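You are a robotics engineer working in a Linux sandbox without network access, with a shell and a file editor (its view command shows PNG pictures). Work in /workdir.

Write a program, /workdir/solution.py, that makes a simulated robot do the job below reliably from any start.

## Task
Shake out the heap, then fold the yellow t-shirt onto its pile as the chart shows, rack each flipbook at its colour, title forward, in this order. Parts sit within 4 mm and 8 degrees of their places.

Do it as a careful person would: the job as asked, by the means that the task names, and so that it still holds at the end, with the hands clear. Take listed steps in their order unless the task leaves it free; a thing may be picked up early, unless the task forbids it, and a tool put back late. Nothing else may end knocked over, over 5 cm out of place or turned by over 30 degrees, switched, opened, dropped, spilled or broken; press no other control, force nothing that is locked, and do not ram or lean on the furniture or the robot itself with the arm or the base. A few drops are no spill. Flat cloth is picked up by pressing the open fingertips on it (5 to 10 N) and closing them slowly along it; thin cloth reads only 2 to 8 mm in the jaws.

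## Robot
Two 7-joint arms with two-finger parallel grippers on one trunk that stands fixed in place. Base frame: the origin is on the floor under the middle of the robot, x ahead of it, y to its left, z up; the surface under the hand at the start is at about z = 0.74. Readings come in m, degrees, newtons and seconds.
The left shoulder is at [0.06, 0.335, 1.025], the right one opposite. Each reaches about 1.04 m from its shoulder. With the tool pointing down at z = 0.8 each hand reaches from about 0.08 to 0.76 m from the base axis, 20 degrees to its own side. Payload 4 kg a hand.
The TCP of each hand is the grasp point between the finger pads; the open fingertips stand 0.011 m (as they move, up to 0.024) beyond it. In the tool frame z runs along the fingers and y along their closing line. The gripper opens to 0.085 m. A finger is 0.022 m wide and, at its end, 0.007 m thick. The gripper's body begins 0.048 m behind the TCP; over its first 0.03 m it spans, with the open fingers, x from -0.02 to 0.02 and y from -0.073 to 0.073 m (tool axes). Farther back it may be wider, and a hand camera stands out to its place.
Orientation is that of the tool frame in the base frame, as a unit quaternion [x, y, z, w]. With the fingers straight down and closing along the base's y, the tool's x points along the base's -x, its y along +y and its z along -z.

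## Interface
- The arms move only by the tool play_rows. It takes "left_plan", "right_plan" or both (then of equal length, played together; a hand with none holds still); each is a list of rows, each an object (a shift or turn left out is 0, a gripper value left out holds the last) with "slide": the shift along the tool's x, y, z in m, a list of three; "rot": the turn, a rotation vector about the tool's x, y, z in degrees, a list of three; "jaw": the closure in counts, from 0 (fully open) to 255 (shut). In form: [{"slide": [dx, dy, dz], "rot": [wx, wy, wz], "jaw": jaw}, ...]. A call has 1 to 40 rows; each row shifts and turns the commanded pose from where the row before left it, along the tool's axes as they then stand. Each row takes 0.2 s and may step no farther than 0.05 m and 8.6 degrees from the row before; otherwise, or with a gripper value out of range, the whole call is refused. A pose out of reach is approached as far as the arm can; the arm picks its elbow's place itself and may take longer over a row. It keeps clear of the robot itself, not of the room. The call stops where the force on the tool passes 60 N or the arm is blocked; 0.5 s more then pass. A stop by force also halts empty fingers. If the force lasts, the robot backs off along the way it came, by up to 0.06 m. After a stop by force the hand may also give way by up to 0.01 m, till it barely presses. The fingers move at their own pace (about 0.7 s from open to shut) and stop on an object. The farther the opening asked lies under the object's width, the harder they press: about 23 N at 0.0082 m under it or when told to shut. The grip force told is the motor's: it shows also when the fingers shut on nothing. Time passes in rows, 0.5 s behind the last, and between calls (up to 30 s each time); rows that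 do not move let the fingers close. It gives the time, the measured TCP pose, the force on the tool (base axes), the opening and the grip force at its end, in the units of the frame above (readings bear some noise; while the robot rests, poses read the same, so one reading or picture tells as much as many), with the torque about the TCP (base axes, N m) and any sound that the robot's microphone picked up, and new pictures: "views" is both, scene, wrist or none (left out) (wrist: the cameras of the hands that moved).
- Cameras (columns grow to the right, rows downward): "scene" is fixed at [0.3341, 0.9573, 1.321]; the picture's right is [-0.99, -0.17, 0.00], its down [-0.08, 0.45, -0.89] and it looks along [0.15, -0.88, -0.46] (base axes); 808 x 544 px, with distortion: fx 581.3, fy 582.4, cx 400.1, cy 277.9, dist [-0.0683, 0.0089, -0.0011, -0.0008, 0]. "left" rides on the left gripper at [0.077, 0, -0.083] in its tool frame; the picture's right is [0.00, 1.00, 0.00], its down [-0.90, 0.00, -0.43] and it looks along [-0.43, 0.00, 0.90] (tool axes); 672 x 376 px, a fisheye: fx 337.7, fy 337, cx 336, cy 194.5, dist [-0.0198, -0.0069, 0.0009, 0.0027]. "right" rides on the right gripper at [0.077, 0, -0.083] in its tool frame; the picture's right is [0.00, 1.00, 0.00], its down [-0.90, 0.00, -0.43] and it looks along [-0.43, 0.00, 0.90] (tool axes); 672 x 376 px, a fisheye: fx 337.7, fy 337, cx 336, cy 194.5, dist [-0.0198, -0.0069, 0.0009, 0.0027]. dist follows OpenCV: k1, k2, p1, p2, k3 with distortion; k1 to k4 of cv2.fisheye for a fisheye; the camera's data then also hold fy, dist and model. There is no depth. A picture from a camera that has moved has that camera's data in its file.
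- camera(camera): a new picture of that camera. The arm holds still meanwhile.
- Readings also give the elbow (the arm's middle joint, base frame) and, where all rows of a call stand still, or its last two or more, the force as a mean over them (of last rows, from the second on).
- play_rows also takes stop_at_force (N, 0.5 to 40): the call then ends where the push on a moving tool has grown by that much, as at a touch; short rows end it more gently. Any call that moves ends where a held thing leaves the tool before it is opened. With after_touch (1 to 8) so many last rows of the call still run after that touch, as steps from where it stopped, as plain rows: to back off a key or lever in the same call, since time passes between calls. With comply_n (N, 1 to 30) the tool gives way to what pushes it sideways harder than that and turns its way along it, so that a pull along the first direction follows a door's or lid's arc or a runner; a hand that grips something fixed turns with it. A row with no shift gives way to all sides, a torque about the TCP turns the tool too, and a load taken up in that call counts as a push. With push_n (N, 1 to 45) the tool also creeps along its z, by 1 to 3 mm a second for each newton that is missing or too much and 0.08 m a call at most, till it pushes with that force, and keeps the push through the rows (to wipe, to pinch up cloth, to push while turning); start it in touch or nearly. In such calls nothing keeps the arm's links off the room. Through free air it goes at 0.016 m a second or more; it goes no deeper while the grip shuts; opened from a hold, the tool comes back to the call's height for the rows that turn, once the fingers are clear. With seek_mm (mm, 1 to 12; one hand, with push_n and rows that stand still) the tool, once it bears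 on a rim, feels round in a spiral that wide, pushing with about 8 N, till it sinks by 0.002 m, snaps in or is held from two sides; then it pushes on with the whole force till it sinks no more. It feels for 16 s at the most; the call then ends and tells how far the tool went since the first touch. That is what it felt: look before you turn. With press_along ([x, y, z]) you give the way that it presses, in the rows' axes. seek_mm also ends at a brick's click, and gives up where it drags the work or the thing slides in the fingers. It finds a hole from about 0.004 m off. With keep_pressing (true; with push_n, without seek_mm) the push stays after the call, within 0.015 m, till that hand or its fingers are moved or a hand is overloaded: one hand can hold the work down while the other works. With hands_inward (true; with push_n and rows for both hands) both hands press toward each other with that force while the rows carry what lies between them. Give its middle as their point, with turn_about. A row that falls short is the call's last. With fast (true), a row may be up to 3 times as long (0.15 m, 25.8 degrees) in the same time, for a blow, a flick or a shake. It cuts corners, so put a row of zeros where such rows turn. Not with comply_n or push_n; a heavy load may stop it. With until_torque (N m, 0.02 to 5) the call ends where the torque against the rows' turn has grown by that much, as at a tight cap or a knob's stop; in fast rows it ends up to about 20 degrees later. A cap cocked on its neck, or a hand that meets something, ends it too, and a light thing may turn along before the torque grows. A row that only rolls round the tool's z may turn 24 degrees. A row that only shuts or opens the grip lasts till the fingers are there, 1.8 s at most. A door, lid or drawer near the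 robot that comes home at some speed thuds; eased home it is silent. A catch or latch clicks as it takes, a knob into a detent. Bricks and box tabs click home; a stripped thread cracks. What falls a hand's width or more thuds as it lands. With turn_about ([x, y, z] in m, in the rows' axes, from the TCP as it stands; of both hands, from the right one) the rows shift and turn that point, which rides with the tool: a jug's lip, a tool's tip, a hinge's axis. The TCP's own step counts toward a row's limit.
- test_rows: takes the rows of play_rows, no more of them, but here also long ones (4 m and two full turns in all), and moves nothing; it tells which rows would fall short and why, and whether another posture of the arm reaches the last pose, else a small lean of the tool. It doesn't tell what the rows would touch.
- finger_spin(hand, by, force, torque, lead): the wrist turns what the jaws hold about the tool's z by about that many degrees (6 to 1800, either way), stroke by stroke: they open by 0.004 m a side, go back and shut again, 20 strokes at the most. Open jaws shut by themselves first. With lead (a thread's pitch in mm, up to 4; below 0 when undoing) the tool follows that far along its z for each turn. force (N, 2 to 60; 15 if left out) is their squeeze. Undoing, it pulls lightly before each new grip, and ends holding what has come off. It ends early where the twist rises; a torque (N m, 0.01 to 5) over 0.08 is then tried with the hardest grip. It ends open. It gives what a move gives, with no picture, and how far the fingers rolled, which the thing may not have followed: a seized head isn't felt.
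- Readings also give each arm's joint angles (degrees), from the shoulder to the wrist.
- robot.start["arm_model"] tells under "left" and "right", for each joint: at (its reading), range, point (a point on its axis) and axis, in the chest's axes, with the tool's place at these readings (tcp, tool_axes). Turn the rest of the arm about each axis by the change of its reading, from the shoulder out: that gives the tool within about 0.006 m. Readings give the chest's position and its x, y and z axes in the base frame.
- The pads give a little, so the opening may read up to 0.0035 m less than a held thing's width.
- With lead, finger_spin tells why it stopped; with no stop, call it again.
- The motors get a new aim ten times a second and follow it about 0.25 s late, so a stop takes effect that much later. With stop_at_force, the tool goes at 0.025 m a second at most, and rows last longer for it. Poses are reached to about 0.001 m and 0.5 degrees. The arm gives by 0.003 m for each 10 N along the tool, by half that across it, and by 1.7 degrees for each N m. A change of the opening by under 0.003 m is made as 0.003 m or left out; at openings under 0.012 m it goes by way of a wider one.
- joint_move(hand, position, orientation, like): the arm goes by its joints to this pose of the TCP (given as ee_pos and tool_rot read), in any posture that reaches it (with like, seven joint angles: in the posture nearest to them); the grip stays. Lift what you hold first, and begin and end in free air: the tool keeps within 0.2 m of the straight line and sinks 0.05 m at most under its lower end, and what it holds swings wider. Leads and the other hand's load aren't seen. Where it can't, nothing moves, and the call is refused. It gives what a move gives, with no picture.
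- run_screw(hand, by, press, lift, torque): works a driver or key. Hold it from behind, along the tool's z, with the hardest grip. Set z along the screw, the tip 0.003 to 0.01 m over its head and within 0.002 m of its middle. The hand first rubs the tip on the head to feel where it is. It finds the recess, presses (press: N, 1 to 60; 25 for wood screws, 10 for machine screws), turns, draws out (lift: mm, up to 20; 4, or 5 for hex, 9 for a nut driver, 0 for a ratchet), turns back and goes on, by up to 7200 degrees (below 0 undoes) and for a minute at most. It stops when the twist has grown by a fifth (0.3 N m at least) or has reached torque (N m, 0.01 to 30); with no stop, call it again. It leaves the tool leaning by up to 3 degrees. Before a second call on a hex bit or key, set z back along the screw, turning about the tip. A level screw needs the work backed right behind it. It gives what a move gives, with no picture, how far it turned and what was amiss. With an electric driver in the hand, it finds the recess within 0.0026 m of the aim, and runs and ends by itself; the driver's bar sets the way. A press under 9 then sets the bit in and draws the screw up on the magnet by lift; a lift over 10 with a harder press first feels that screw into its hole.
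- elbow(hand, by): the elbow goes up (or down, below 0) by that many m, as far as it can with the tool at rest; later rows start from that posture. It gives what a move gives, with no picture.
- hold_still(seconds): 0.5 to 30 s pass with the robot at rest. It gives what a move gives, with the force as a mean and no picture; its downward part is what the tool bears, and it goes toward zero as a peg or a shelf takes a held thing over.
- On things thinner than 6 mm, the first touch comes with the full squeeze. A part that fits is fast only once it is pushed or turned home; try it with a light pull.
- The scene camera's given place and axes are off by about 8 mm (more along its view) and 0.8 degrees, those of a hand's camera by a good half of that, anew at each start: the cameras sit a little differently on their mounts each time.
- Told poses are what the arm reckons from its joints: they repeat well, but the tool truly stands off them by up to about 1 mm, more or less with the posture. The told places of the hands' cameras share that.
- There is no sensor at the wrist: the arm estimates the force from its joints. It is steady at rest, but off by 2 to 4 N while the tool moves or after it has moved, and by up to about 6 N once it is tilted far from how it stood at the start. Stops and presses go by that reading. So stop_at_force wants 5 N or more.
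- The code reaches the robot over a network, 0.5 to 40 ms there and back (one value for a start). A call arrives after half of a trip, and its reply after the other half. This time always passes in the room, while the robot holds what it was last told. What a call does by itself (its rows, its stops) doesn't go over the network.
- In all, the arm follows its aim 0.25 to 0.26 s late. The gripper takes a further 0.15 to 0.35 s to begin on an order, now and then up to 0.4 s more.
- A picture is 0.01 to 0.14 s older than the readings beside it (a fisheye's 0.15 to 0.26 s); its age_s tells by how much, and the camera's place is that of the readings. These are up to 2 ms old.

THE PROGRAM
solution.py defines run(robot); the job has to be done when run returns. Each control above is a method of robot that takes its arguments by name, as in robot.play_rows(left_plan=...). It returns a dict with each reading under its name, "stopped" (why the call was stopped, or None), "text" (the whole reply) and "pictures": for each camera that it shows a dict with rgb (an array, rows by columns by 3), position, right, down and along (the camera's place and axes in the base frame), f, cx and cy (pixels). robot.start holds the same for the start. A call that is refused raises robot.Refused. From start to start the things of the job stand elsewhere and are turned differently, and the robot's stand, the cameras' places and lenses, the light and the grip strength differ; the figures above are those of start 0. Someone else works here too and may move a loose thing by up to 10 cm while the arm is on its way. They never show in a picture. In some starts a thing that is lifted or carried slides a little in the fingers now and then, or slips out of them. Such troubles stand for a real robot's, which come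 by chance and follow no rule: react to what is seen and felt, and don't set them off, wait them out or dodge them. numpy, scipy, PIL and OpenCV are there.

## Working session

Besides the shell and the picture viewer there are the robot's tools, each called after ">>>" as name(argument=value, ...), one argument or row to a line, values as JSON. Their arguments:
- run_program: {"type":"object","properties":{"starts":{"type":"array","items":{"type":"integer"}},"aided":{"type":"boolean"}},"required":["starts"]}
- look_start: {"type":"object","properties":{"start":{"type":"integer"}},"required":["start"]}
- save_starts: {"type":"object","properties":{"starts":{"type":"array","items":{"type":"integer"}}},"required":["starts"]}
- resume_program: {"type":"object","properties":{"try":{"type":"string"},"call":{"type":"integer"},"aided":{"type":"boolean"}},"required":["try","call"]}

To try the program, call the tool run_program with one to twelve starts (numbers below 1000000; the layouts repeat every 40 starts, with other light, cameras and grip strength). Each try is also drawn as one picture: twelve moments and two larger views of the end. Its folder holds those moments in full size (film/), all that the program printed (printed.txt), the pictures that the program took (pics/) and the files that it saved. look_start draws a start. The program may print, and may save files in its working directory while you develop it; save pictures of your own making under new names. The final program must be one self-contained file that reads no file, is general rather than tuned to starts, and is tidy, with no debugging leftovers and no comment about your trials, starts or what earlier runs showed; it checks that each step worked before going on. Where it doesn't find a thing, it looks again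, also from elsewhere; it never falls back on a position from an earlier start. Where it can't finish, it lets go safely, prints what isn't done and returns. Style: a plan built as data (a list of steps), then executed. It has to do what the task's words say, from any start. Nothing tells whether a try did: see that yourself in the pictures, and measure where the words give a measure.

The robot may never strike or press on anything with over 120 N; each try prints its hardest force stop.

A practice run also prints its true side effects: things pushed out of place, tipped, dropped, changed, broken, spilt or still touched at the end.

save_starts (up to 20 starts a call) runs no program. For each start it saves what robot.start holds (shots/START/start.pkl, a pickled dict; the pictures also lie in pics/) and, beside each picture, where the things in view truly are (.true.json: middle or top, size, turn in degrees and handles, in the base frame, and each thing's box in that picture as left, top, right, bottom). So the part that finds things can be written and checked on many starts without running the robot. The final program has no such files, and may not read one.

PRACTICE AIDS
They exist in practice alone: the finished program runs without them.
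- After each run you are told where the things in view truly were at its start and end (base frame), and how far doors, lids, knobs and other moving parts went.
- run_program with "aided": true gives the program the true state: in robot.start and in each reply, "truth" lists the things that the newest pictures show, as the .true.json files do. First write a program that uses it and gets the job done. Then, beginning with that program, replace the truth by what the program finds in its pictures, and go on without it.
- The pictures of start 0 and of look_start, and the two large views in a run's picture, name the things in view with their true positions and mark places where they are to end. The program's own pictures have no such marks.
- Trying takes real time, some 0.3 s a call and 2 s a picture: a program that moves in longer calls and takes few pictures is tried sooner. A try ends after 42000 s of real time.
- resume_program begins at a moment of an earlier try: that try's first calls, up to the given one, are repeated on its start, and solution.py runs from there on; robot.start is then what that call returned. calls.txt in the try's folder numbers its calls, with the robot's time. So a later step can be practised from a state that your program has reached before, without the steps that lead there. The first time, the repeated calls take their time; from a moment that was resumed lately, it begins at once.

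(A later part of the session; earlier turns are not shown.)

```bash
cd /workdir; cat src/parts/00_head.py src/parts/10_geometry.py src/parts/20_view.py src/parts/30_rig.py
```

```text
"""Shake out, fold and stack the t-shirt, then rack the flipbooks by colour."""
import itertools
from collections import Counter, namedtuple
from functools import partial

import cv2
import numpy as np
from scipy import ndimage
from scipy.optimize import least_squares
from scipy.spatial.transform import Rotation

HANDS = ("left", "right")
SIDE = {"left": 1, "right": -1}
OTHER = {"left": "right", "right": "left"}
UP = np.array([0.0, 0.0, 1.0])
TABLE = 0.74

# The robot. Tool axes: z along the fingers, y along their closing line, camera on the +x side.
SHOULDER = {hand: np.array([0.06, 0.335 * SIDE[hand], 1.025]) for hand in HANDS}
UPPER_ARM, FOREARM, WRIST_TO_TCP = 0.4208, 0.3143, 0.3095
ARM_FOLDED, ARM_SPAN, WRIST_BEND, WRIST_TURN = 0.275, 0.70, 106.0, 165.0
FINGER_TIP = 0.022
CAMERA_PLACE = np.array([0.077, 0.0, -0.083])
CAMERA_AXES = np.array([[0, 1, 0], [-0.9034, 0, -0.4288], [-0.4288, 0, 0.9034]]).T
MOUNT_ERROR = np.repeat([0.003, 0.005], 3)     # the usual shift and turn of a camera from its told place
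FINGER_IN_PICTURE = np.array([(35, 380), (75, 295), (130, 280), (185, 228), (238, 228), (240, 310), (205, 380)])
OPEN, SHUT = 0, 255

# The shirt, lying flat and as the chart folds it, and its pile.
SHIRT_LONG, BODY_HALF, COLLAR_HALF, SLEEVE_AT = 0.425, 0.153, 0.05, 0.14
FOLDED_LONG, FOLDED_HALF = 0.22, 0.091
PILE_TOP = TABLE + 0.051
BOARD_HALF = 0.115      # half the width of the pile's board
BESIDE_PILE = 0.148     # from the pile's middle to where open fingers clear its board

# The rack, in a frame between the dots of its middle tier: (ahead, left, height) of each colour dot.
BOARD_TOP = TABLE + 0.009
TIER_DEEP, TIER_HIGH = 0.044, 0.02
DOTS = np.array([(TIER_DEEP * (tier - 1), 0.038 * side, BOARD_TOP + 0.009 + TIER_HIGH * tier)
                 for tier in range(3) for side in (1, -1)])
UNKNOWN = (None,) * len(DOTS)     # the dots' colours before they are seen
RACK_HALF, BOARD_ENDS, HOLDER_TOP, TABLE_EDGE = 0.078, (-0.225, 0.077), BOARD_TOP + 0.012, -0.26
DOT_RADIUS, DOT_TO_POCKET, POCKET_DEPTH = 0.0062, 0.0205, 0.016
BOOK_THICK, BOOK_WIDE, BOOK_TALL = BOOK_SIZE = np.array([0.012, 0.056, 0.104])
BOOK_HANGS = BOOK_TALL - 0.012     # from the grip to the foot


class Trouble(Exception):
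    """A step did not work out."""


class Missed(Trouble):
    """The fingers came up empty, and the work lies as it did."""
# ---------------------------------------------------------------- geometry

def vec(*values):
    return np.array(values, float)


def unit(v):
    return np.asarray(v, float) / np.linalg.norm(v)


def grid(*steps):
    return np.stack(np.meshgrid(*steps), -1).reshape(-1, len(steps))


def at_height(point, z):
    return vec(point[0], point[1], z)


def turn(axis, degrees):
    i, j = {"x": (1, 2), "y": (2, 0), "z": (0, 1)}[axis]
    matrix, angle = np.eye(3), np.radians(degrees)
    matrix[i, i] = matrix[j, j] = np.cos(angle)
    matrix[j, i], matrix[i, j] = np.sin(angle), -np.sin(angle)
    return matrix


def heading_of(v):
    return float(np.degrees(np.arctan2(v[1], v[0])))


def towards(heading):
    return turn("z", heading)[:, 0]


def wrap(degrees):
    return (degrees + 180.0) % 360.0 - 180.0


class Frame:
    """An upright frame: `ahead` runs along its heading, `left` across it."""

    def __init__(self, origin, heading=0.0):
        self.origin, self.heading = at_height(origin, 0.0), float(heading)
        self.axes = turn("z", heading)

    def point(self, ahead, left=0.0, z=TABLE):
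        return self.origin + np.stack(np.broadcast_arrays(ahead, left, z), -1) @ self.axes.T

    def local(self, points):
        return (np.asarray(points)[..., :2] - self.origin[:2]) @ self.axes[:2, :2]

    def moved(self, ahead, left=0.0, by=0.0):
        return Frame(self.point(ahead, left), self.heading + by)


def facing(heading, lean=0.0, roll=0.0):
    """Fingers down, tilted by `lean` toward `heading` and by `roll` to its left; the camera leads."""
    return turn("z", heading) @ turn("x", roll) @ turn("y", -lean) @ np.diag([1.0, -1.0, -1.0])


def tilted(axes, heading, by):
    """The same tool with its fingers swung further toward `heading`."""
    return turn("z", heading) @ turn("y", -by) @ turn("z", -heading) @ axes


def bearing(hand, point):
    return heading_of(point - SHOULDER[hand])


def stretch(hand, place, axes):
    """How far the wrist is from the shoulder at this tool pose."""
    return np.linalg.norm(place - WRIST_TO_TCP * axes[:, 2] - SHOULDER[hand])


def tips_at(point, axes, clear=0.0):
    """The tool pose that puts the lowest edge of the fingertips `clear` above a point."""
    return point - FINGER_TIP * axes[:, 2] + (0.011 * abs(axes[2, 0]) + clear) * UP, axes


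def lean_for(hand, points, heading, liked=0):
    """The lean toward `heading`, nearest to the liked one, with which the fingertips reach all the points."""
    for lean in sorted(range(-20, 70), key=lambda lean: abs(lean - liked)):
        if all(ARM_FOLDED < stretch(hand, *tips_at(point, facing(heading, lean))) < ARM_SPAN for point in points):
            return lean
    return 70


def sight(hand, place, target, heading=0.0):
    """The tool pose whose camera looks at `target` from `place`, or from as near it as the arm gets."""
    place = np.array(place, float)
    for _ in range(80):
        along = unit(target - place)
        right = unit(np.cross(along, towards(heading)))
        axes = np.array([right, np.cross(along, right), along]).T @ CAMERA_AXES.T
        tcp = place - axes @ CAMERA_PLACE
        span = stretch(hand, tcp, axes)
        if ARM_FOLDED < span < ARM_SPAN:
            break
        place += 0.01 * towards(bearing(hand, place)) * (1 if span <= ARM_FOLDED else -1)
    return tcp, axes


def elbow_up(hand, place, axes):
    """The joint angles that give a tool pose with the elbow on top."""
    wrist = place - WRIST_TO_TCP * axes[:, 2] - SHOULDER[hand]
    span = np.linalg.norm(wrist)

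    def corner(a, b, opposite):
        return np.degrees(np.arccos(np.clip((a * a + b * b - opposite ** 2) / (2 * a * b), -1, 1)))

    swing = heading_of(wrist)
    shoulder = np.degrees(np.arccos(wrist[2] / span)) - corner(UPPER_ARM, span, FOREARM)
    elbow = 180.0 - corner(UPPER_ARM, FOREARM, span)
    wrist_turn = (turn("z", swing) @ turn("y", shoulder + elbow)).T @ axes @ turn("z", 180)
    roll = heading_of(wrist_turn[:, 2])
    roll = roll if abs(roll) < 100 else wrap(roll + 180)
    rest = turn("z", -roll) @ wrist_turn
    pitch, spin = heading_of(rest[[2, 0], 2]), heading_of(rest[1, [1, 0]])
    side = SIDE[hand]
    return [float(angle) for angle in (-side * swing, shoulder, 0, elbow, side * roll, pitch, side * spin)]


def reaches(hand, place, axes):
    if not ARM_FOLDED < stretch(hand, place, axes) < ARM_SPAN:
        return False
    bend, spin = elbow_up(hand, place, axes)[5:]
    return -WRIST_BEND / 2 < bend < WRIST_BEND and abs(spin) < WRIST_TURN


def within_reach(hand, point, axes, give=0.0):
    """The pose with the fingertips at a point, tilted from `axes` no more than the arm needs.

    With `give`, the point may come that much nearer to the shoulder."""
    heading = bearing(hand, point)
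    for nearer in np.arange(0.0, give + 0.001, 0.02):
        for by in sorted(range(-40, 86, 2), key=abs):
            pose = tips_at(point - nearer * towards(heading), tilted(axes, heading, by))
            downward = -pose[1][2, 2]
            span = ARM_SPAN + (0.02 if downward < 0.35 else 0.0)
            if downward > 0.05 and ARM_FOLDED < stretch(hand, *pose) < span:
                if abs(elbow_up(hand, *pose)[5]) < WRIST_BEND:
                    return pose
    raise Trouble(f"the {hand} hand cannot reach {np.round(point, 2)}")
# ---------------------------------------------------------------- pictures

def tint_of(colours):
    """How yellow each colour is."""
    red, green, blue = np.moveaxis(colours + 4.0, -1, 0)
    return np.log(np.sqrt(red * green) / blue)


class View:
    """A hand camera's picture. `mount` is that camera's shift and turn from its told place."""

    def __init__(self, picture, mount):
        self.rgb = np.asarray(picture["rgb"])
        self.mount = mount
        self.told_place = np.array(picture["position"], float)
        self.told_axes = np.array([picture["right"], picture["down"], picture["along"]], float).T
        self.focal = vec(picture["f"], picture["fy"])
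        self.middle = vec(picture["cx"], picture["cy"])
        self.lens = np.append(np.asarray(picture["dist"], float)[::-1], 1.0)
        self.free = np.ones(self.rgb.shape[:2], np.uint8)
        mirrored = FINGER_IN_PICTURE * (-1, 1) + (self.rgb.shape[1], 0)
        cv2.fillPoly(self.free, [FINGER_IN_PICTURE, mirrored], 0)
        smooth = cv2.blur(self.rgb, (3, 3))
        self.free[(tint_of(smooth) > 0.7) & (smooth[..., 0] > 110)] = 1

    @property
    def place(self):
        return self.told_place + self.told_axes @ self.mount[:3]

    @property
    def axes(self):
        return self.told_axes @ Rotation.from_rotvec(self.mount[3:]).as_matrix()

    def pixels(self, points):
        seen = (points - self.place) @ self.axes
        radius = np.linalg.norm(seen[..., :2], axis=-1, keepdims=True) + 1e-9
        angle = np.arctan2(radius, seen[..., 2:])
        bent = angle * np.polyval(self.lens, np.minimum(angle, 1.4) ** 2)
        return self.middle + self.focal * seen[..., :2] * bent / radius

    def rays(self, pixels):
        flat = (np.asarray(pixels, float) - self.middle) / self.focal
        bent = np.linalg.norm(flat, axis=-1, keepdims=True) + 1e-9
        angle = bent
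        for _ in range(4):
            angle = bent / np.polyval(self.lens, angle ** 2)
        return np.concatenate([flat / bent * np.sin(angle), np.cos(angle)], -1) @ self.axes.T

    def hide(self, frame, ahead, left, top):
        """Leave out the part of the picture that a box on the table takes up."""
        steps = np.linspace(-1, 1, 5)
        box = frame.point(ahead * steps[:, None, None], left * steps[None, :, None], vec(TABLE, top))
        corners = np.clip(self.pixels(box).reshape(-1, 2), -2000, 2000).astype(np.int32)
        cv2.fillConvexPoly(self.free, cv2.convexHull(corners), 0)

    def sample(self, points):
        """The colours at a grid of points, and which of them are in the picture, clear of the fingers."""
        where = self.pixels(points).astype(np.float32)
        colours = cv2.remap(self.rgb.astype(np.float32), where, None, cv2.INTER_LINEAR)
        return colours, cv2.remap(self.free, where, None, cv2.INTER_NEAREST) > 0


class Patch:
    """A level grid of points about a frame's origin: rows run ahead, columns to the left."""

    def __init__(self, frame, ahead, left, z, pitch):
        self.frame, self.z, self.pitch = frame, z, pitch
        self.ahead = pitch * np.arange(-round(ahead / pitch), round(ahead / pitch) + 1)
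        self.left = pitch * np.arange(-round(left / pitch), round(left / pitch) + 1)
        self.points = frame.point(self.ahead[:, None], self.left[None, :], z)

    def point(self, row, column):
        return self.frame.point(self.ahead[0] + self.pitch * row, self.left[0] + self.pitch * column, self.z)


def calibrate_by_features(views):
    """Fit the views' common mount so that the rays to features which two of them show meet."""
    mount, sift, matcher = views[0].mount, cv2.SIFT_create(contrastThreshold=0.015), cv2.BFMatcher()
    features = [sift.detectAndCompute(cv2.cvtColor(view.rgb, cv2.COLOR_RGB2GRAY), view.free) for view in views]
    pairs = []
    for i, j in itertools.combinations(range(len(views)), 2):
        (spots_i, marks_i), (spots_j, marks_j) = features[i], features[j]
        if min(len(spots_i), len(spots_j)) < 2:
            continue
        good = [a for a, b in matcher.knnMatch(marks_i, marks_j, k=2) if a.distance < 0.75 * b.distance]
        if good:
            pairs.append((views[i], np.array([spots_i[m.queryIdx].pt for m in good]),
                          views[j], np.array([spots_j[m.trainIdx].pt for m in good])))

    def misses(scaled):
        mount[:] = scaled * MOUNT_ERROR
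        found = [scaled]
        for a, pixels_a, b, pixels_b in pairs:
            base = unit(b.place - a.place)
            normal_a, normal_b = np.cross(base, a.rays(pixels_a)), np.cross(base, b.rays(pixels_b))
            spread = np.sqrt(np.sum(normal_a ** 2 + normal_b ** 2, 1))
            found.append(a.focal[0] * np.cross(normal_a, normal_b) @ base / spread)
        return np.concatenate(found)

    scaled = np.zeros(6)
    for tolerance in (3.0, 1.0, 0.5):
        scaled = least_squares(misses, scaled, loss="cauchy", f_scale=tolerance).x
    sound = np.sum(np.abs(misses(scaled)[6:]) < 1.0) >= 40 and np.abs(scaled).max() < 5.0
    mount[:] = scaled * MOUNT_ERROR * sound
# ---------------------------------------------------------------- arms

def jaw_for(opening):
    return int(np.clip(230 - 2640 * opening, OPEN, SHUT))


class Rig:
    """The robot's controls in terms of base-frame poses: a pose is (place, axes)."""

    def __init__(self, robot):
        self.robot = robot
        self.state = dict(robot.start)
        self.mounts = {hand: np.zeros(6) for hand in HANDS}
        self.aims = {}

    def call(self, control, **arguments):
        try:
            reply = getattr(self.robot, control)(**arguments)
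        except self.robot.Refused as refusal:
            raise Trouble(f"{control} was refused: {refusal}") from refusal
        self.state.update(reply)
        return reply

    def pose(self, hand):
        return vec(*self.state[hand + "_ee_pos"]), Rotation.from_quat(self.state[hand + "_tool_rot"]).as_matrix()

    def opening(self, hand):
        return self.state[hand + "_opening"]

    def grips(self, hand):
        """Whether the fingers press on something thicker than cloth."""
        return self.opening(hand) > 0.008 and self.state[hand + "_gripper_force"] > 10

    def force(self, hand):
        return vec(*self.state[hand + "_ft_force"])

    def commanded(self, hand):
        """Where rows start from: an arm that presses on something stands short of its aim."""
        if hand in self.aims and np.linalg.norm(self.force(hand)) > 3.5:
            return self.aims[hand]
        return self.pose(hand)

    def follow(self, ways, step=0.045, twist=8.0, slack=0.016, **options):
        """Lead the hands together through their ways, lists of (place, axes) or (place, axes, jaw).

        Returns why a touch stopped them, if `stop_at_force` is given and one did."""
        here = {hand: self.commanded(hand) for hand in ways}
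        plans = {hand: [] for hand in ways}
        for goals in zip(*ways.values()):
            legs = {hand: (goal[0] - here[hand][0], Rotation.from_matrix(here[hand][1].T @ goal[1]).as_rotvec())
                    for hand, goal in zip(ways, goals)}
            count = max(1, *(int(np.ceil(max(np.linalg.norm(shift) / step, np.degrees(np.linalg.norm(spin)) / twist)))
                             for shift, spin in legs.values()))
            for hand, goal in zip(ways, goals):
                shift, spin = legs[hand]
                for k in range(count):
                    axes = here[hand][1] @ Rotation.from_rotvec(spin * k / count).as_matrix()
                    row = {"slide": (axes.T @ shift / count).tolist(), "rot": np.degrees(spin / count).tolist()}
                    plans[hand].append({**row, "jaw": int(goal[2])} if len(goal) > 2 else row)
                here[hand] = goal[:2]
        stopped = None
        for first in range(0, len(next(iter(plans.values()))), 40):
            rows = {hand + "_plan": plan[first:first + 40] for hand, plan in plans.items()}
            stopped = self.call("play_rows", **rows, **options).get("stopped")
            if stopped:
                break
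        missed = [hand for hand in ways if np.linalg.norm(self.pose(hand)[0] - here[hand][0]) > slack]
        if not (stopped or missed):
            self.aims.update(here)
            return None
        for hand in ways:
            self.aims.pop(hand, None)
        if stopped and "stop_at_force" in options and "left the tool" not in stopped:
            return stopped
        raise Trouble(stopped or f"the {missed[0]} hand fell short of its place")

    def move(self, goals, **options):
        return self.follow({hand: [goal] for hand, goal in goals.items()}, **options)

    def dash(self, ways):
        self.follow(ways, step=0.14, twist=20.0, slack=0.025, fast=True)

    def shifted(self, hand, shift):
        place, axes = self.pose(hand)
        return place + shift, axes

    def tips(self, hand):
        place, axes = self.pose(hand)
        return place + FINGER_TIP * axes[:, 2]

    def travel(self, hand, place, axes, slack=0.012):
        """Go through free air by the joints, which also sets the elbow back on top."""
        self.aims.pop(hand, None)
        try:
            self.call("joint_move", hand=hand, position=place.tolist(), like=elbow_up(hand, place, axes),
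                      orientation=Rotation.from_matrix(axes).as_quat().tolist())
        except Trouble:
            self.move({hand: (place, axes)}, slack=slack)
        if np.linalg.norm(self.pose(hand)[0] - place) > slack:
            raise Trouble(f"the {hand} hand did not get to its place")

    def jaws(self, closures):
        self.call("play_rows", **{hand + "_plan": [{"jaw": int(jaw)}] for hand, jaw in closures.items()})

    def look(self, hand):
        return View(self.call("camera", camera=hand)["pictures"][hand], self.mounts[hand])

    def settle(self):
        self.call("hold_still", seconds=0.5)
```

```bash
cd /workdir; cat src/parts/62_cloth.py src/parts/63_pile.py src/parts/64_spread.py
```

```text
# ---------------------------------------------------------------- handling cloth

HOVER = 0.15
PINCH_JAW = 175


def has_cloth(job, hand):
    return 0.0004 < job.rig.opening(hand) < 0.025


def check_hold(job):
    for hand in job.holding:
        if not has_cloth(job, hand):
            raise Trouble(f"the {hand} hand lost the shirt")


def press_and_pinch(job, hand, point, axes, jaw):
    """Press the open fingertips on the cloth, shut them, and shut them home just above the table."""
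    rig = job.rig
    rig.follow({hand: [(*tips_at(point, axes, clear), jaw) for clear in (0.03, 0.004)]})
    rig.call("play_rows", **{hand + "_plan": [{"jaw": jaw}] * 2 + [{"jaw": SHUT}]}, push_n=7,
             press_along=(axes.T @ -UP).tolist())
    rig.aims.pop(hand, None)
    rig.move({hand: rig.shifted(hand, 0.02 * UP)})
    rig.jaws({hand: SHUT})


def pinch(job, grips, jaw=PINCH_JAW, clear=None):
    """Pinch the cloth up at {hand: (point, axes)}: by feel, or with the fingertips `clear` of the table."""
    rig = job.rig
    hovers = {hand: within_reach(hand, point + at_height(-0.03 * axes[:, 2], HOVER), axes, give=0.06)
              for hand, (point, axes) in grips.items()}
    for hand in sorted(HANDS, key=lambda hand: abs(job.work.local(rig.pose(hand)[0])[1])):
        if hand in grips:
            rig.travel(hand, *hovers[hand])
        elif hand not in job.holding:
            park(job, hand)
    if clear is not None:
        rig.follow({hand: [(*tips_at(point, axes, above), jaw) for above in (0.05, clear + 0.01, clear)]
                    for hand, (point, axes) in grips.items()})
        rig.jaws({hand: SHUT for hand in grips})
    for hand, (point, axes) in grips.items():
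        for width in (min(jaw, 150), 120):
            if clear is None and width > 120 or not has_cloth(job, hand):
                press_and_pinch(job, hand, point, axes, width)
        if not has_cloth(job, hand):
            raise Missed(f"the {hand} hand got no cloth")
        job.holding.add(hand)


def carry(job, ways, quick=False):
    """Lead the holding hands along their ways and check that the cloth came along."""
    if quick:
        job.rig.dash(ways)
    else:
        job.rig.follow(ways, twist=8.4)
    check_hold(job)


def release(job, away=None, jaw=165, hands=None):
    """Open the holding hands and draw them up, each first a little along its own way `away`."""
    rig, hands = job.rig, hands or sorted(job.holding)
    job.holding -= set(hands)
    rig.jaws({hand: jaw for hand in hands})
    ways = {}
    for hand in hands:
        aside = away[hand] if away else np.zeros(3)
        rise = max(0.03, TABLE + HOVER + 0.02 - rig.tips(hand)[2])
        top = within_reach(hand, rig.tips(hand) + aside + rise * UP, rig.pose(hand)[1], give=0.1)
        ways[hand] = [rig.shifted(hand, aside + 0.02 * UP), top, (*top, OPEN)]
    rig.follow(ways, step=0.07, twist=16.0, slack=0.03, fast=True)


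def abreast(job, stations, toe=0.0):
    """Ways for both hands side by side in the work frame, through (ahead, half their distance, height, lean)."""
    return {hand: [within_reach(hand, job.work.point(ahead, SIDE[hand] * half, TABLE + height),
                                facing(job.work.heading - SIDE[hand] * toe, lean))
                   for ahead, half, height, lean in stations] for hand in HANDS}


def shake(job, stroke, times):
    """Jerk what the hands hold up and down."""
    ways = {}
    for hand in job.holding:
        high = within_reach(hand, job.rig.tips(hand) + stroke * UP, job.rig.pose(hand)[1], give=0.06)
        ways[hand] = ([high] * 2 + [job.rig.pose(hand)] * 2) * times
    carry(job, ways, quick=True)


def grip_toward(hand, point, inward, lean=12):
    """A grip whose fingers lean into the cloth as far as the arm's own direction allows."""
    heading = bearing(hand, point)
    heading += np.clip(wrap(heading_of(inward) - heading), -20, 20) * (abs(wrap(heading_of(inward) - heading)) < 90)
    return point, facing(heading, lean_for(hand, [point], heading, lean))


def lay_down(job):
    """Bring what the hands hold down: the shirt onto the free table, a book onto what is under it."""
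    rig = job.rig
    held = [hand for hand in job.holding if has_cloth(job, hand)]
    if held and max(rig.tips(hand)[2] for hand in held) > TABLE + 0.13:
        middle = np.mean([rig.tips(hand) for hand in job.holding], 0)
        spots = (job.work.point(0.36, 0, max(middle[2], TABLE + 0.3)), job.work.point(0.1, 0, TABLE + 0.07))
        rig.follow({hand: [within_reach(hand, spot + 0.7 * (rig.tips(hand) - middle), facing(0, 20), give=0.1)
                           for spot in spots] for hand in job.holding}, slack=0.05)
        job.last_seen = job.work.point(0.22)
    elif not held and rig.grips("left"):
        rig.move({"left": rig.shifted("left", (TABLE + 0.005 - rig.tips("left")[2]) * UP)}, stop_at_force=8)


def let_go(job):
    """After a trouble: put down what is held, open the hands and lift them clear."""
    rig = job.rig
    try:
        lay_down(job)
    except Trouble as trouble:
        print(f"What was held could not be put down gently: {trouble}")
    job.holding = set()
    for hand in HANDS:
        try:
            if rig.tips(hand)[2] < TABLE + HOVER + 0.03:
                rig.jaws({hand: jaw_for(rig.opening(hand) + 0.012)})
                top = within_reach(hand, at_height(rig.tips(hand), TABLE + 0.2), rig.pose(hand)[1], give=0.1)
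                rig.move({hand: top}, slack=0.05)
            rig.jaws({hand: OPEN})
        except Trouble as trouble:
            print(f"The {hand} hand could not be drawn back: {trouble}")
# ---------------------------------------------------------------- moving the pile

LEVEL_REACH = 1.045     # from a shoulder to the fingertips of a level hand
OPEN_TIP = 0.011        # how far the fully open fingertips stand beyond the TCP


def slide_pile(job, goal):
    """Push the pile's board aside to the frame `goal`, with the open fingertips on its edge."""
    rig, shift = job.rig, goal.origin - job.pile.origin
    ahead, left = job.pile.local(goal.origin)
    touch = job.pile.point(*-(BOARD_HALF + 0.008) * vec(ahead, left) / abs(left))
    start, end, clear = touch - 0.022 * unit(shift), touch + shift, touch + shift - 0.015 * unit(shift)
    heading, low = goal.heading - 90 * np.sign(left), OPEN_TIP - FINGER_TIP + 0.001
    axes = facing(heading, lean_for("right", [start, end], heading, -4))
    park(job, "left")
    rig.travel("right", *within_reach("right", start + HOVER * UP, axes))
    rig.follow({"right": [(*tips_at(start, axes, above), OPEN) for above in (0.05, low + 0.01, low)]})
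    if rig.move({"right": tips_at(end, axes, low)}, stop_at_force=20):
        raise Trouble("the pile's board does not slide")
    job.pile = goal
    rig.follow({"right": [tips_at(clear, axes, low), within_reach("right", clear + HOVER * UP, axes)]})


def fetch_pile(job):
    """Look at the pile again and, while the left hand cannot reach over it, push it nearer."""
    park(job, "left")
    for _ in range(3):
        job.pile = measure_pile(job, job.pile) or job.pile
        beyond = np.linalg.norm((job.pile.point(0.13, 0.06) - SHOULDER["left"])[:2]) - LEVEL_REACH
        if beyond < 0.015:
            return
        job.pile_home = job.pile_home or job.pile
        slide_pile(job, job.pile.moved(-0.34 * beyond, 1.02 * beyond))
    raise Trouble("the pile does not come within reach")


def return_pile(job):
    """Push the pile back, if it was pushed from its place."""
    if job.pile_home and abs(job.pile.local(job.pile_home.origin)[1]) > 0.02:
        slide_pile(job, job.pile_home)
        shape = look_at_pile(job, job.pile, PILE_TOP)
        if shape and np.linalg.norm(job.pile.local(shape.centre)) > 0.03:
            job.pile = Frame(shape.centre, job.pile.heading)
            raise Trouble("the pile is not back in its place")
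    job.pile_home = None
# ---------------------------------------------------------------- shaking out and spreading

PATIENCE = 1600.0       # seconds after which no new round of spreading begins
CUFF_GRIP = 0.205       # from the shirt's middle to the hands that hold it out by its cuffs
SLEEVE_FALLS = 0.32     # how far ahead the free sleeve lands when the shirt is laid down by its diagonal


def loose_tip(job, shape):
    """Where to take hold: the far right tip of a shirt that is laid out, or the end of a heap's long axis."""
    heap = shape.long_axis(vec(-1.0, 1.0))
    ahead, left = heap.local(shape.outline).T
    if shape.area < 0.045 and np.ptp(ahead) < 0.3:
        return heap.point(shape.end_edge(heap, -0.011, 1, 0.005) - 0.013, -0.01)
    ahead, left = job.work.local(shape.outline).T
    beyond = np.maximum(ahead - 0.44, np.linalg.norm(shape.outline - SHOULDER["right"], axis=1) - 0.98)
    return shape.inset(shape.outline[(ahead - 0.6 * left - 10 * np.maximum(beyond, 0)).argmax()], 0.022)


def off_board(job, point):
    """The point, moved to the left as far as the fingers need to clear the pile's board."""
    ahead, left = job.pile.local(point)
    return job.pile.point(ahead, max(left, BESIDE_PILE + 0.004)) if abs(ahead) < 0.17 and left > 0.09 else point


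def glance(job, ahead):
    """The shape of the shirt that the right hand holds on the table, as the left hand sees it."""
    rig, work = job.rig, job.work
    job.last_seen = work.point(ahead, -0.05)
    rig.move({"left": sight("left", work.point(ahead - 0.02, 0.11, TABLE + 0.42), work.point(ahead, 0.05))},
             step=0.07, twist=14.0, fast=True)
    view = hide_furniture(job, rig.look("left"))
    shapes = yellow_shapes([view], Patch(work.moved(ahead, -0.03), 0.25, 0.33, TABLE + 0.004, 0.002))
    if not shapes:
        raise Trouble("the held shirt is not to be seen")
    return shapes[0]


def shake_and_drag(job, point, centre):
    """Shake the shirt by one point in the right hand and drag it out long across the table."""
    def aloft(ahead, left, height, lean):
        spot = job.work.point(ahead, left, TABLE + height)
        return within_reach("right", spot, facing(bearing("right", spot), lean), give=0.2)

    grip = grip_toward("right", off_board(job, point), centre - point, 15)
    lift = [within_reach("right", grip[0] + 0.25 * UP, grip[1], give=0.1), aloft(0.33, -0.05, 0.52, 50)]
    drag = [aloft(0.33, 0.16, 0.48, 45), aloft(0.37, -0.2, 0.09, 15), aloft(0.37, -0.3, 0.045, 15)]
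    park(job, "left")
    pinch(job, {"right": grip})
    carry(job, {"right": lift})
    job.stacked = False
    shake(job, 0.11, 2)
    carry(job, {"right": drag})


def shake_and_lay(job, half):
    """Shake the shirt between both hands, `half` to each side, and lay it down toward the robot."""
    rig = job.rig
    lift = {hand: [within_reach(hand, rig.tips(hand) + 0.11 * UP, rig.pose(hand)[1], give=0.04)] for hand in HANDS}
    hang = abreast(job, [(0.36, half, 0.4, 30)], toe=10)
    lay = abreast(job, [(0.42, half, 0.31, 30), (0.16, half - 0.02, 0.08, 15), (0.075, min(half, 0.18), 0.025, 10)], toe=10)
    carry(job, {hand: lift[hand] + hang[hand] for hand in HANDS})
    shake(job, 0.09, 2)
    carry(job, lay)


def shake_out(job, point, centre):
    """Keep one point in the right hand while the left takes tips, until the shirt has hung by both cuffs."""
    rig, work = job.rig, job.work
    shake_and_drag(job, point, centre)
    shape = glance(job, 0.34)
    tip = shape.inset(shape.farthest(rig.tips("right")), 0.024)
    grip = grip_toward("left", tip, tip - SHOULDER["left"], 10)
    for lays in range(4):
        pinch(job, {"left": grip})
        half = np.linalg.norm(rig.tips("left") - rig.tips("right")) / 2
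        shake_and_lay(job, min(half + 0.03, CUFF_GRIP) if lays else half + 0.004)
        held = rig.tips("left")
        release(job, jaw=140, hands=["left"])
        shape = glance(job, 0.24)
        miss, hem = fit_hem(shape, work.heading + np.arange(-14, 15, 2), 0.16)
        corners = [np.linalg.norm((shape.outline - hem.point(0, side * BODY_HALF))[:, :2], axis=1).min() for side in (1, -1)]
        far = shape.outline[work.local(shape.outline)[:, 0].argmax()]
        print("lay", lays, round(half, 3), "miss", round(miss, 4), np.round(corners, 3), work.local(far), work.local(shape.centre))
        if miss < 0.015 and max(corners) < 0.019:
            break
        if miss < 0.018:
            tip = shape.inset(shape.nearest(held), 0.008)
        elif work.local(far)[0] > SLEEVE_FALLS and work.local(far)[1] > work.local(shape.centre)[1]:
            tip = shape.inset(shape.farthest(rig.tips("right"), near=far), 0.024)
        else:
            break
        grip = grip_toward("left", tip, shape.centre - tip)
    release(job, jaw=140)


def lay_by_hem(job, shape, hem):
    """Lift the shirt by its side seams at the hem, shake it and lay it down away from the robot."""
    local, grips = hem.local(shape.outline), {}
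    for hand, side in SIDE.items():
        ahead = local[(local[:, 0] + side * local[:, 1] - 9 * (local[:, 0] < -0.07)).argmax(), 0] - 0.02
        point = hem.point(ahead, side * (shape.side_edge(hem, ahead, side, 0.004) - 0.011))
        heading = (hem.heading + bearing(hand, point)) / 2
        grips[hand] = point, facing(heading, lean_for(hand, [point], heading, 15))
    half = np.linalg.norm(grips["left"][0] - grips["right"][0]) / 2 + 0.003
    start = np.mean([job.work.local(point)[0] for point, _ in grips.values()])
    lift = abreast(job, [(start - 0.05, half, 0.12, 15), (0.17, half, 0.46, 15)])
    lay = abreast(job, [(0.0, half, 0.42, 5), (0.32, half, 0.07, 20), (0.415, half, 0.006, 20)])
    pinch(job, grips, jaw=160, clear=0.0015)
    carry(job, lift)
    shake(job, 0.06, 1)
    carry(job, lay)
    release(job)
    job.last_seen = job.work.point(0.2)


def spread_shirt(job):
    """Look, and take the next step toward a shirt that lies flat, face down, with its collar near."""
    work, hem_lays = job.work, 0
    return_pile(job)
    while job.rig.state["time"] < PATIENCE:
        if job.stacked:
            spot = job.random.normal((0.06, -0.045), 0.012)
            shake_out(job, job.pile.point(*spot, PILE_TOP + 0.008), job.pile.point(0.2))
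        shape = find_shirt(job)
        miss, hem = fit_hem(shape, work.heading + np.arange(-50, 51, 2), 0.09)
        print("hem miss", miss, hem.heading)
        flat = flat_frame(shape, hem) if miss < 0.013 else None
        if flat and shows_print(shape, flat):
            cuff = shape.outline[flat.local(shape.outline)[:, 1].argmax()]
            shake_out(job, shape.inset(cuff, 0.018), shape.centre)
            hem_lays = 0
        elif flat and abs(flat.heading - work.heading) < 8 and abs(work.local(flat.point(SLEEVE_AT))[1]) < 0.022:
            job.shirt, job.spread = flat, shape
            return
        elif miss < 0.013 and hem_lays < 2:
            lay_by_hem(job, shape, hem)
            hem_lays += 1
        else:
            shake_out(job, loose_tip(job, shape), shape.centre)
            hem_lays = 0
    raise Trouble("the shirt would not lie flat")
```

```bash
cd /workdir; cat src/parts/66_fold.py src/parts/90_plan.py; cat src/hook.py
```

```text
# ---------------------------------------------------------------- folding and stacking

SIDE_FOLD_AT = 0.086    # from the shirt's middle
FOLD_SLACK = 0.02       # the cloth that the bend of a side fold takes up
HEM_OVERLAP = 0.008
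FOLD_ROLL = 0.02        # what the hem's fold takes from the length until it is patted flat
OFF_PILE = 0.025        # how far the stacked shirt's size and edges may differ from the pile's
STICKS_OUT = 0.015      # how far a part of it may stand out from its side


def look_at_shirt(job, ahead, height=0.5, z=TABLE + 0.01):
    shape = observe(job, job.shirt.point(ahead), height=height, z=z)
    if shape is None:
        raise Trouble("the shirt is not where it was")
    job.last_seen, job.shirt = shape.centre, through_collar(shape, job.shirt)
    return shape


def look_at_packet(job):
    return look_at_shirt(job, 0.12, 0.4, TABLE + 0.02)


def side_moves(job, side, sleeve, corner):
    """Share a side between the hands: the far hand takes the hem's corner or, if that is too far, the sleeve."""
    near, far = HANDS[::side]

    def move(hand, points, inward, lean):
        heading = job.shirt.heading - SIDE[hand] * inward
        return *points, (heading, lean_for(hand, points, heading, lean))

    across = {hand: abs(bearing(hand, job.shirt.point(SLEEVE_AT)) - job.shirt.heading) for hand in HANDS}
    for inward in (20, 28, 36):
        reaching = move(far, corner, inward, 15)
        if reaching[2][1] <= 20 + inward:
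            return {near: move(near, sleeve, max(20, 2 * across[near] - 90), 20), far: reaching}
    shorter = [sleeve[0], 0.1 * sleeve[0] + 0.9 * sleeve[1]]     # fingers that point outward take up less cloth
    return {far: move(far, shorter, across[far] + 6, 40), near: move(near, corner, 10, 25)}


def fold_over(job, side, moves, clear):
    """Pinch the shirt's side and carry it over in arcs; `moves` gives each hand's start, end and grip."""
    grips, arcs = {}, {}
    for hand, (start, end, (heading, lean)) in moves.items():
        grips[hand] = start, facing(heading, lean)
        arcs[hand] = []
        for share in np.arange(1, 7) / 6:
            height = 0.37 * np.linalg.norm(end - start) * np.sin(np.pi * share) + 0.02 * share
            spot = (start + end) / 2 + (start - end) / 2 * np.cos(np.pi * share) + height * UP
            turned = heading + 1.5 * share * (job.shirt.heading - heading)
            upright = share * abs(heading - job.shirt.heading) / 170
            arcs[hand].append(within_reach(hand, spot, tilted(facing(turned), heading, lean * (1 - upright))))
    pinch(job, grips, clear=clear)
    carry(job, arcs)
    release(job, {hand: -side * 0.02 * job.shirt.axes[:, 1] for hand in moves}, jaw=185)


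def fold_alone(job, side, start, end, lean, clear):
    """Carry one point of a side over, with the hand that reaches it best."""
    leans = {hand: lean_for(hand, [start, end], job.shirt.heading, lean) for hand in HANDS}
    hand = min(HANDS, key=lambda hand: leans[hand] - 15 * (SIDE[hand] == side))
    fold_over(job, side, {hand: (start, end, (job.shirt.heading, leans[hand]))}, clear)


def room_beside(job, side):
    """How far from the shirt's middle a hand can pinch a sleeve, clear of the books or the pile's board."""
    spot = job.shirt.point(SLEEVE_AT)
    if side > 0:
        return -job.rack.local(spot)[1] - 0.07 - 0.082
    return job.pile.local(spot)[1] - BESIDE_PILE


def fold_side(job, side):
    """Fold one side in by its sleeve and its hem corner, both at once."""
    shape, shirt = look_at_shirt(job, 0.21), job.shirt
    start = min(job.spread.side_edge(shirt, SLEEVE_AT, side, 0.004) - 0.008, room_beside(job, side))
    sleeve = [shirt.point(SLEEVE_AT, side * across) for across in (start, 2 * (SIDE_FOLD_AT + FOLD_SLACK) - start)]
    hem_at = shape.end_edge(shirt, side * 0.125, 1) - 0.02
    tucked = shirt.point(hem_at - 0.014, -side * HEM_OVERLAP)
    corner = [shirt.point(hem_at, side * (shape.side_edge(shirt, hem_at, side) - 0.01)), tucked]
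    print("side grips", [move[2] for move in side_moves(job, side, sleeve, corner).values()])
    fold_over(job, side, side_moves(job, side, sleeve, corner), 0.0015)
    for tucks in range(3):
        shape, shirt = look_at_shirt(job, 0.21), job.shirt
        along, across = (shirt.local(shape.outline) * (1, side)).T
        widest = (across * (along < 0.24)).argmax()
        hem_edge = shape.side_edge(shirt, hem_at, side)
        print("edges", side, round(start, 3), np.round([shape.side_edge(shirt, at, side) for at in (0.07, 0.13, 0.22, 0.31, hem_at)], 3), round(across[widest], 3))
        if across[widest] > SIDE_FOLD_AT + 0.03:
            tuck = [shirt.point(along[widest], side * at) for at in (across[widest] - 0.008, 0.02)]
        elif hem_edge > SIDE_FOLD_AT + 0.005:
            tuck = [shirt.point(hem_at, side * min(2 * hem_edge - BODY_HALF + 0.008, hem_edge - 0.008)), tucked]
        else:
            return
        if tucks < 2:
            fold_alone(job, side, *tuck, 20, 0.0025)
    raise Trouble("the side would not stay folded in")


def fold_hem(job):
    """Take the hem where the side flaps lie on it and lay it down below the collar, turning it over."""
    shape, shirt = look_at_shirt(job, 0.21), job.shirt
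    collar, hem = shape.end_edge(shirt, 0.0, -1, 0.07), shape.end_edge(shirt, 0.0, 1, 0.04)
    start = hem - 0.019
    end = collar + 2 * (FOLDED_LONG + 0.002) - (hem - collar) + 0.019
    left, right = (shape.side_edge(shirt, start - 0.005, side) for side in (1, -1))
    first = (left - right) / 2
    last = (shape.side_edge(shirt, 0.1, 1, 0.04) - shape.side_edge(shirt, 0.1, -1, 0.04)) / 2
    offset, lean = max((left + right) / 2 - 0.014, 0.033), 40
    grips, arcs = {}, {}
    for hand, side in SIDE.items():
        point, heading = shirt.point(start, first + side * offset), shirt.heading - side * 45
        grips[hand] = point, facing(heading, lean_for(hand, [point], heading, lean))
        arcs[hand] = []
        for share in vec(25, 50, 75, 100, 125, 150, 165, 180) / 180:
            ahead = (start + end) / 2 + (start - end) / 2 * np.cos(np.pi * share)
            height = 0.4 * (start - end) * np.sin(np.pi * share) + 0.03 * share
            axes = tilted(facing(heading - side * 75 * share), heading - side * 40 * min(1, 1.5 * share), lean)
            spot = shirt.point(ahead, first + (last - first) * share + side * offset, TABLE + height)
            arcs[hand].append(within_reach(hand, spot, axes))
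    pinch(job, grips, jaw=125, clear=0.003)
    carry(job, arcs)
    release(job, {hand: shirt.axes @ vec(-0.02, 0, 0) for hand in HANDS}, jaw=175)
    _, length, width = box_of(look_at_packet(job), job.shirt.heading)
    if abs(length + FOLD_ROLL - FOLDED_LONG) > 0.022 or abs(width - 2 * FOLDED_HALF) > 0.03:
        raise Trouble("the folded shirt is not of the chart's size")


def plumb_pose(hand, point, heading, lean):
    """The pose at a point that lets held cloth hang plumb: its closing line is level where the arm allows."""
    toward = wrap(bearing(hand, point) - heading)
    changes = grid(np.linspace(0, toward, 21), np.arange(0, 84 - lean, 2)) if abs(toward) < 70 else []
    for by, more in sorted(changes, key=lambda change: np.hypot(change[0], 0.7 * change[1])):
        axes = facing(heading + by, lean + more)
        if stretch(hand, *tips_at(point, axes)) < ARM_SPAN + 0.012 * (lean + more > 70):
            return within_reach(hand, point, axes)
    return within_reach(hand, point, facing(heading, lean), give=0.02)


def stack_shirt(job):
    """Lift the folded shirt by the corners of its fold and lay it, turned over, on the pile."""
    shape = look_at_packet(job)
    packet, length, width = box_of(shape, job.shirt.heading)
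    print("packet", packet.origin, packet.heading, length, width, shape.area / length / width)
    points = {}
    for hand, side in SIDE.items():
        across = side * (shape.side_edge(packet, length / 2 - 0.035, side) - 0.026)
        points[hand] = packet.point(shape.end_edge(packet, across, 1) - 0.011, across)
    half = np.linalg.norm(points["left"] - points["right"]) / 2 + 0.001
    fold = Frame((points["left"] + points["right"]) / 2, heading_of(points["left"] - points["right"]) - 90)
    splay = {"left": 28, "right": 24}

    def both(frame, ahead, z):
        poses = {}
        for hand, side in SIDE.items():
            point = frame.point(ahead, side * half, z)
            lean = np.interp(np.linalg.norm(point - SHOULDER[hand]), (0.98, 1.04), (splay[hand], 0))
            poses[hand] = plumb_pose(hand, point, frame.heading - side * 90, lean)
        return poses

    pile, reach = job.pile, length / 2
    centred = pile.moved(0.0, np.clip(0.006 - 1.2 * fold.local(job.shirt.origin)[1], -0.018, 0.018))
    cruise = PILE_TOP + length + 0.02
    lift = [both(fold, -0.03, TABLE + 0.08), both(fold, -0.1, TABLE + 0.17), both(fold, -0.13, cruise)]
    lay = [both(centred, reach + 0.025, cruise), both(centred, reach + 0.025, cruise),
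           both(centred, reach + 0.025, PILE_TOP + length - 0.012),
           both(centred, reach - 0.025, PILE_TOP + length - 0.067),
           both(pile, 0.068 - reach, PILE_TOP + 0.045), both(pile, 0.02 - reach, PILE_TOP + 0.014)]
    grips = {}
    for hand, side in SIDE.items():
        heading = packet.heading - side * 90
        grips[hand] = points[hand], facing(heading, lean_for(hand, [points[hand]], heading, splay[hand]))
    pinch(job, grips, jaw=140, clear=0.004)
    carry(job, {hand: [station[hand] for station in lift + lay[:2]] for hand in HANDS})
    job.rig.follow({hand: [station[hand] for station in lay[2:]] for hand in HANDS}, step=0.035)
    job.stacked = True
    release(job, {hand: pile.axes @ vec(-0.012, SIDE[hand] * 0.005, 0) for hand in HANDS}, jaw=160)


def pat_shirt(job, jaw, above):
    """Pat the stacked shirt flat with the fingertips, down to `above` the pile."""
    spots = [job.pile.point(ahead, 0.0, PILE_TOP + above) for ahead in (0.04, 0.01, -0.02, -0.05, -0.08)]
    axes = facing(job.pile.heading, lean_for("right", spots, job.pile.heading))
    park(job, "left")
    job.rig.travel("right", *within_reach("right", spots[0] + 0.13 * UP, axes))
    way = [(*tips_at(spot, axes, clear), jaw) for spot in spots for clear in (0.04, 0.0, 0.0, 0.04)]
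    job.rig.follow({"right": way + [(*within_reach("right", spots[-1] + 0.13 * UP, axes), OPEN)]})


def check_stack(job):
    park(job, "left")
    shape = look_at_pile(job, job.pile, PILE_TOP + 0.012)
    if shape is None:
        raise Trouble("the pile is not to be seen")
    local, size = job.pile.local(shape.outline), vec(FOLDED_LONG, 2 * FOLDED_HALF)
    print("stacked", local.min(0), local.max(0))
    if np.max([np.ptp(local, axis=0) - size, np.abs(local).max(0) - size / 2]) > OFF_PILE:
        raise Trouble("the shirt reaches too far over its pile")
    for side in (1, -1):
        edge = [shape.side_edge(job.pile, at, side, 0.004) for at in np.linspace(-0.08, 0.08, 17)]
        if max(edge) - np.median(edge) > STICKS_OUT:
            raise Trouble("a part of the shirt sticks out")
# ---------------------------------------------------------------- the plan

def clear_hands(job):
    for hand in HANDS:
        park(job, hand)


# A step is tried up to `tries` times, each time from the step named `again_from`.
Step = namedtuple("Step", "name action needs tries again_from", defaults=(None,))

FIND_RACK, FIND_PILE = "find the rack", "find the pile"
SPREAD = "shake the shirt out and spread it face down"
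LEFT_IN, RIGHT_IN, HEM_UP = "fold the left side in", "fold the right side in", "fold the hem up"
FETCH, STACK = "have the pile within both hands' reach", "turn the shirt over onto its pile"
BOOKS = [f"rack the book of pocket {slot + 1}" for slot in range(len(DOTS))]

PLAN = [
    Step(FIND_RACK, survey_rack, None, 2),
    Step(FIND_PILE, survey_pile, FIND_RACK, 2),
    Step(SPREAD, spread_shirt, FIND_PILE, 4),
    Step(LEFT_IN, partial(fold_side, side=1), SPREAD, 3, SPREAD),
    Step(RIGHT_IN, partial(fold_side, side=-1), LEFT_IN, 3, SPREAD),
    Step(HEM_UP, fold_hem, RIGHT_IN, 3, SPREAD),
    Step(FETCH, fetch_pile, HEM_UP, 2),
    Step(STACK, stack_shirt, FETCH, 3, SPREAD),
    Step("pat the middle flat", partial(pat_shirt, jaw=170, above=0.016), STACK, 2),
    Step("pat the sides flat", partial(pat_shirt, jaw=OPEN, above=0.014), STACK, 2),
    Step("pat the whole flat", partial(pat_shirt, jaw=90, above=0.011), STACK, 2),
    Step("check that the shirt lies square on its pile", check_stack, STACK, 3, SPREAD),
    Step("leave the pile where it was", return_pile, FIND_PILE, 2),
    *(Step(name, partial(rack_book, slot=slot), FIND_RACK, 4) for slot, name in enumerate(BOOKS)),
    Step("check the rack", check_rack, FIND_RACK, 2, BOOKS[0]),
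    Step("take the hands clear", clear_hands, FIND_PILE, 2),
]


def execute(job, plan):
    """Run the steps in order; returns the names of those that are not done."""
    names = [step.name for step in plan]
    done, failures, index = {None}, Counter(), 0
    while index < len(plan):
        step = plan[index]
        index += 1
        done.discard(step.name)
        if step.needs not in done or failures[step.name] >= step.tries:
            continue
        try:
            step.action(job)
            done.add(step.name)
        except (Trouble, ValueError, IndexError) as trouble:
            print(f"Trouble at '{step.name}': {trouble}")
            let_go(job)
            failures[step.name] += 1
            if failures[step.name] < step.tries:
                again = names.index(step.name if isinstance(trouble, Missed) else step.again_from or step.name)
                for name in names[again:index - 1]:
                    del failures[name]
                index = again
    return [name for name in names if name not in done]


def run(robot):
    undone = execute(Job(robot), PLAN)
    print("Not done: " + "; ".join(undone) if undone else "All steps are done.")
"""dev logging around main"""
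import sys, os, time, builtins, json, pickle, traceback
if 'main' not in sys.modules: sys.path.insert(0, '/workdir/src')
import numpy as np, cv2
np.set_printoptions(precision=4, suppress=True, linewidth=200)
import main
from main import *
_log = None
def log(*a):
    global _log
    if _log is None: _log = open('log.txt', 'a')
    builtins.print(*a, file=_log, flush=True)
def start_no(): return int(os.getcwd().split('start')[-1].split('_')[0])
def run_no(): return int(os.path.basename(os.getcwd()).split('_')[0])
N = [0]
def install():
    main.print = log
    inner = main.Rig.call
    def call(self, control, **kw):
        t = time.time(); f = sys._getframe(1); names = []
        while f and len(names) < 5:
            if f.f_code.co_filename.endswith(('main.py', 'solution.py')): names.append(f.f_code.co_name)
            f = f.f_back
        try: out = inner(self, control, **kw)
        except main.Trouble as e:
            log('   REFUSED', control, '<'.join(names), str(e)[:300]); raise
        N[0] += 1
        extra = {k: v for k, v in out.items() if not k.startswith(('left_', 'right_', 'chest', 'left j', 'right j')) and k not in ('text', 'truth', 'pictures', 'time', 'stopped', 'taken')}
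        log(N[0], control, kw.get('camera', ''), '<'.join(names), 't %.1f' % self.state['time'], 'real %.0f' % (time.time() - t), out.get('stopped') or '', extra or '')
        for h in main.HANDS:
            if h + '_plan' in kw or kw.get('hand') == h:
                log('      ', h[0], self.pose(h)[0], 'F', self.state[h + '_ft_force'], 'op', self.state[h + '_opening'], self.state[h + '_gripper_force'], 'q', np.round(self.state[h + '_joint angles']).astype(int).tolist())
        if control == 'camera':
            for t_ in out.get('truth') or []:
                if t_['name'] == 'yellow t-shirt': log('       TRUTH', {k: v for k, v in t_.items() if k not in ('name', 'box')})
        return out
    main.Rig.call = call
def load(path, mount=None):
    d = json.load(open(path[:-4] + '.json')); d['rgb'] = cv2.imread(path)[:, :, ::-1].copy()
    return main.View(d, np.zeros(6) if mount is None else mount)
def truth(s):
    T = []
    for c in ('scene', 'left', 'right'):
        try: d = json.load(open(f'/workdir/shots/{s % 40}/pics/000_{c}.true.json'))
        except OSError: continue
        T += [t for t in d['things'] if not any(u['centre'] == t['centre'] for u in T)]
    return T
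def show(path, ims, cols, flip=True):
    ims = [np.clip(i * (255 if i.dtype == bool else 1), 0, 255).astype(np.uint8) for i in ims]
    if flip: ims = [i[::-1, ::-1] for i in ims]
    import cam; cam.save(path, [np.ascontiguousarray(i) for i in ims], cols)
class TimeUp(Exception): pass
def watch(limit_min, scene=('pinch', 'carry', 'release')):
    """scene pictures after cloth moves, overlays of every shape, and a wall-clock limit"""
    t0 = time.time(); K = [0]
    def wrap_(name):
        f = getattr(main, name)
        def g(job, *a, **k):
            if time.time() - t0 > 60 * limit_min: main.PATIENCE = 0
            try: return f(job, *a, **k)
            finally:
                who = sys._getframe(1).f_code.co_name
                if who != 'shake':
                    rgb = job.rig.call('camera', camera='scene')['pictures']['scene']['rgb']
                    cv2.imwrite('s%03d_%s_%s.jpg' % (N[0], who, name), rgb[:, :, ::-1])
        setattr(main, name, g)
    for n in scene: wrap_(n)
    ys = main.yellow_shapes
    def shapes(views, patch):
        out = ys(views, patch)
        im = views[-1].sample(patch.points)[0].copy()
        for sh in out:
            l = patch.frame.local(sh.outline)
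            im[np.round((l[:, 0] - patch.ahead[0]) / patch.pitch).astype(int), np.round((l[:, 1] - patch.left[0]) / patch.pitch).astype(int)] = (0, 0, 255)
        im = np.clip(im, 0, 255).astype(np.uint8)[::-1, ::-1, ::-1].copy()
        cv2.putText(im, '%d@%d' % (start_no(), N[0]), (3, 14), 0, 0.5, (0, 0, 255), 1)
        cv2.imwrite('o%03d.png' % N[0], im)
        pickle.dump(([dict(v.__dict__) for v in views], (patch.frame.origin, patch.frame.heading, patch.ahead[-1], patch.left[-1], patch.z, patch.pitch)), open('v%03d.pkl' % N[0], 'wb'))
        return out
    main.yellow_shapes = shapes
def save_job(job):
    pickle.dump(dict({k: v for k, v in job.__dict__.items() if k != 'rig'}, mounts=job.rig.mounts), open('job%03d.pkl' % N[0], 'wb'))
def load_job(job, path):
    d = pickle.load(open(path, 'rb')); job.rig.mounts.update(d.pop('mounts')); job.__dict__.update(d)
def stepped(plan):
    def w(st):
        def f(job):
            log('STEP', st.name, N[0]); save_job(job)
            try: st.action(job)
            except (ValueError, IndexError): log(traceback.format_exc()); raise
            if st.name.startswith(('pat', 'turn the')): job.rig.call('camera', camera='scene')
        return st._replace(action=f)
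    return [w(s) for s in plan]
def reshape(path):
    vs, (o, h, a, l, z, p) = pickle.load(open(path, 'rb')); views = []
    for d in vs: v = main.View.__new__(main.View); v.__dict__.update(d); views.append(v)
    return views, main.Patch(main.Frame(o, h), a, l, z, p)
```

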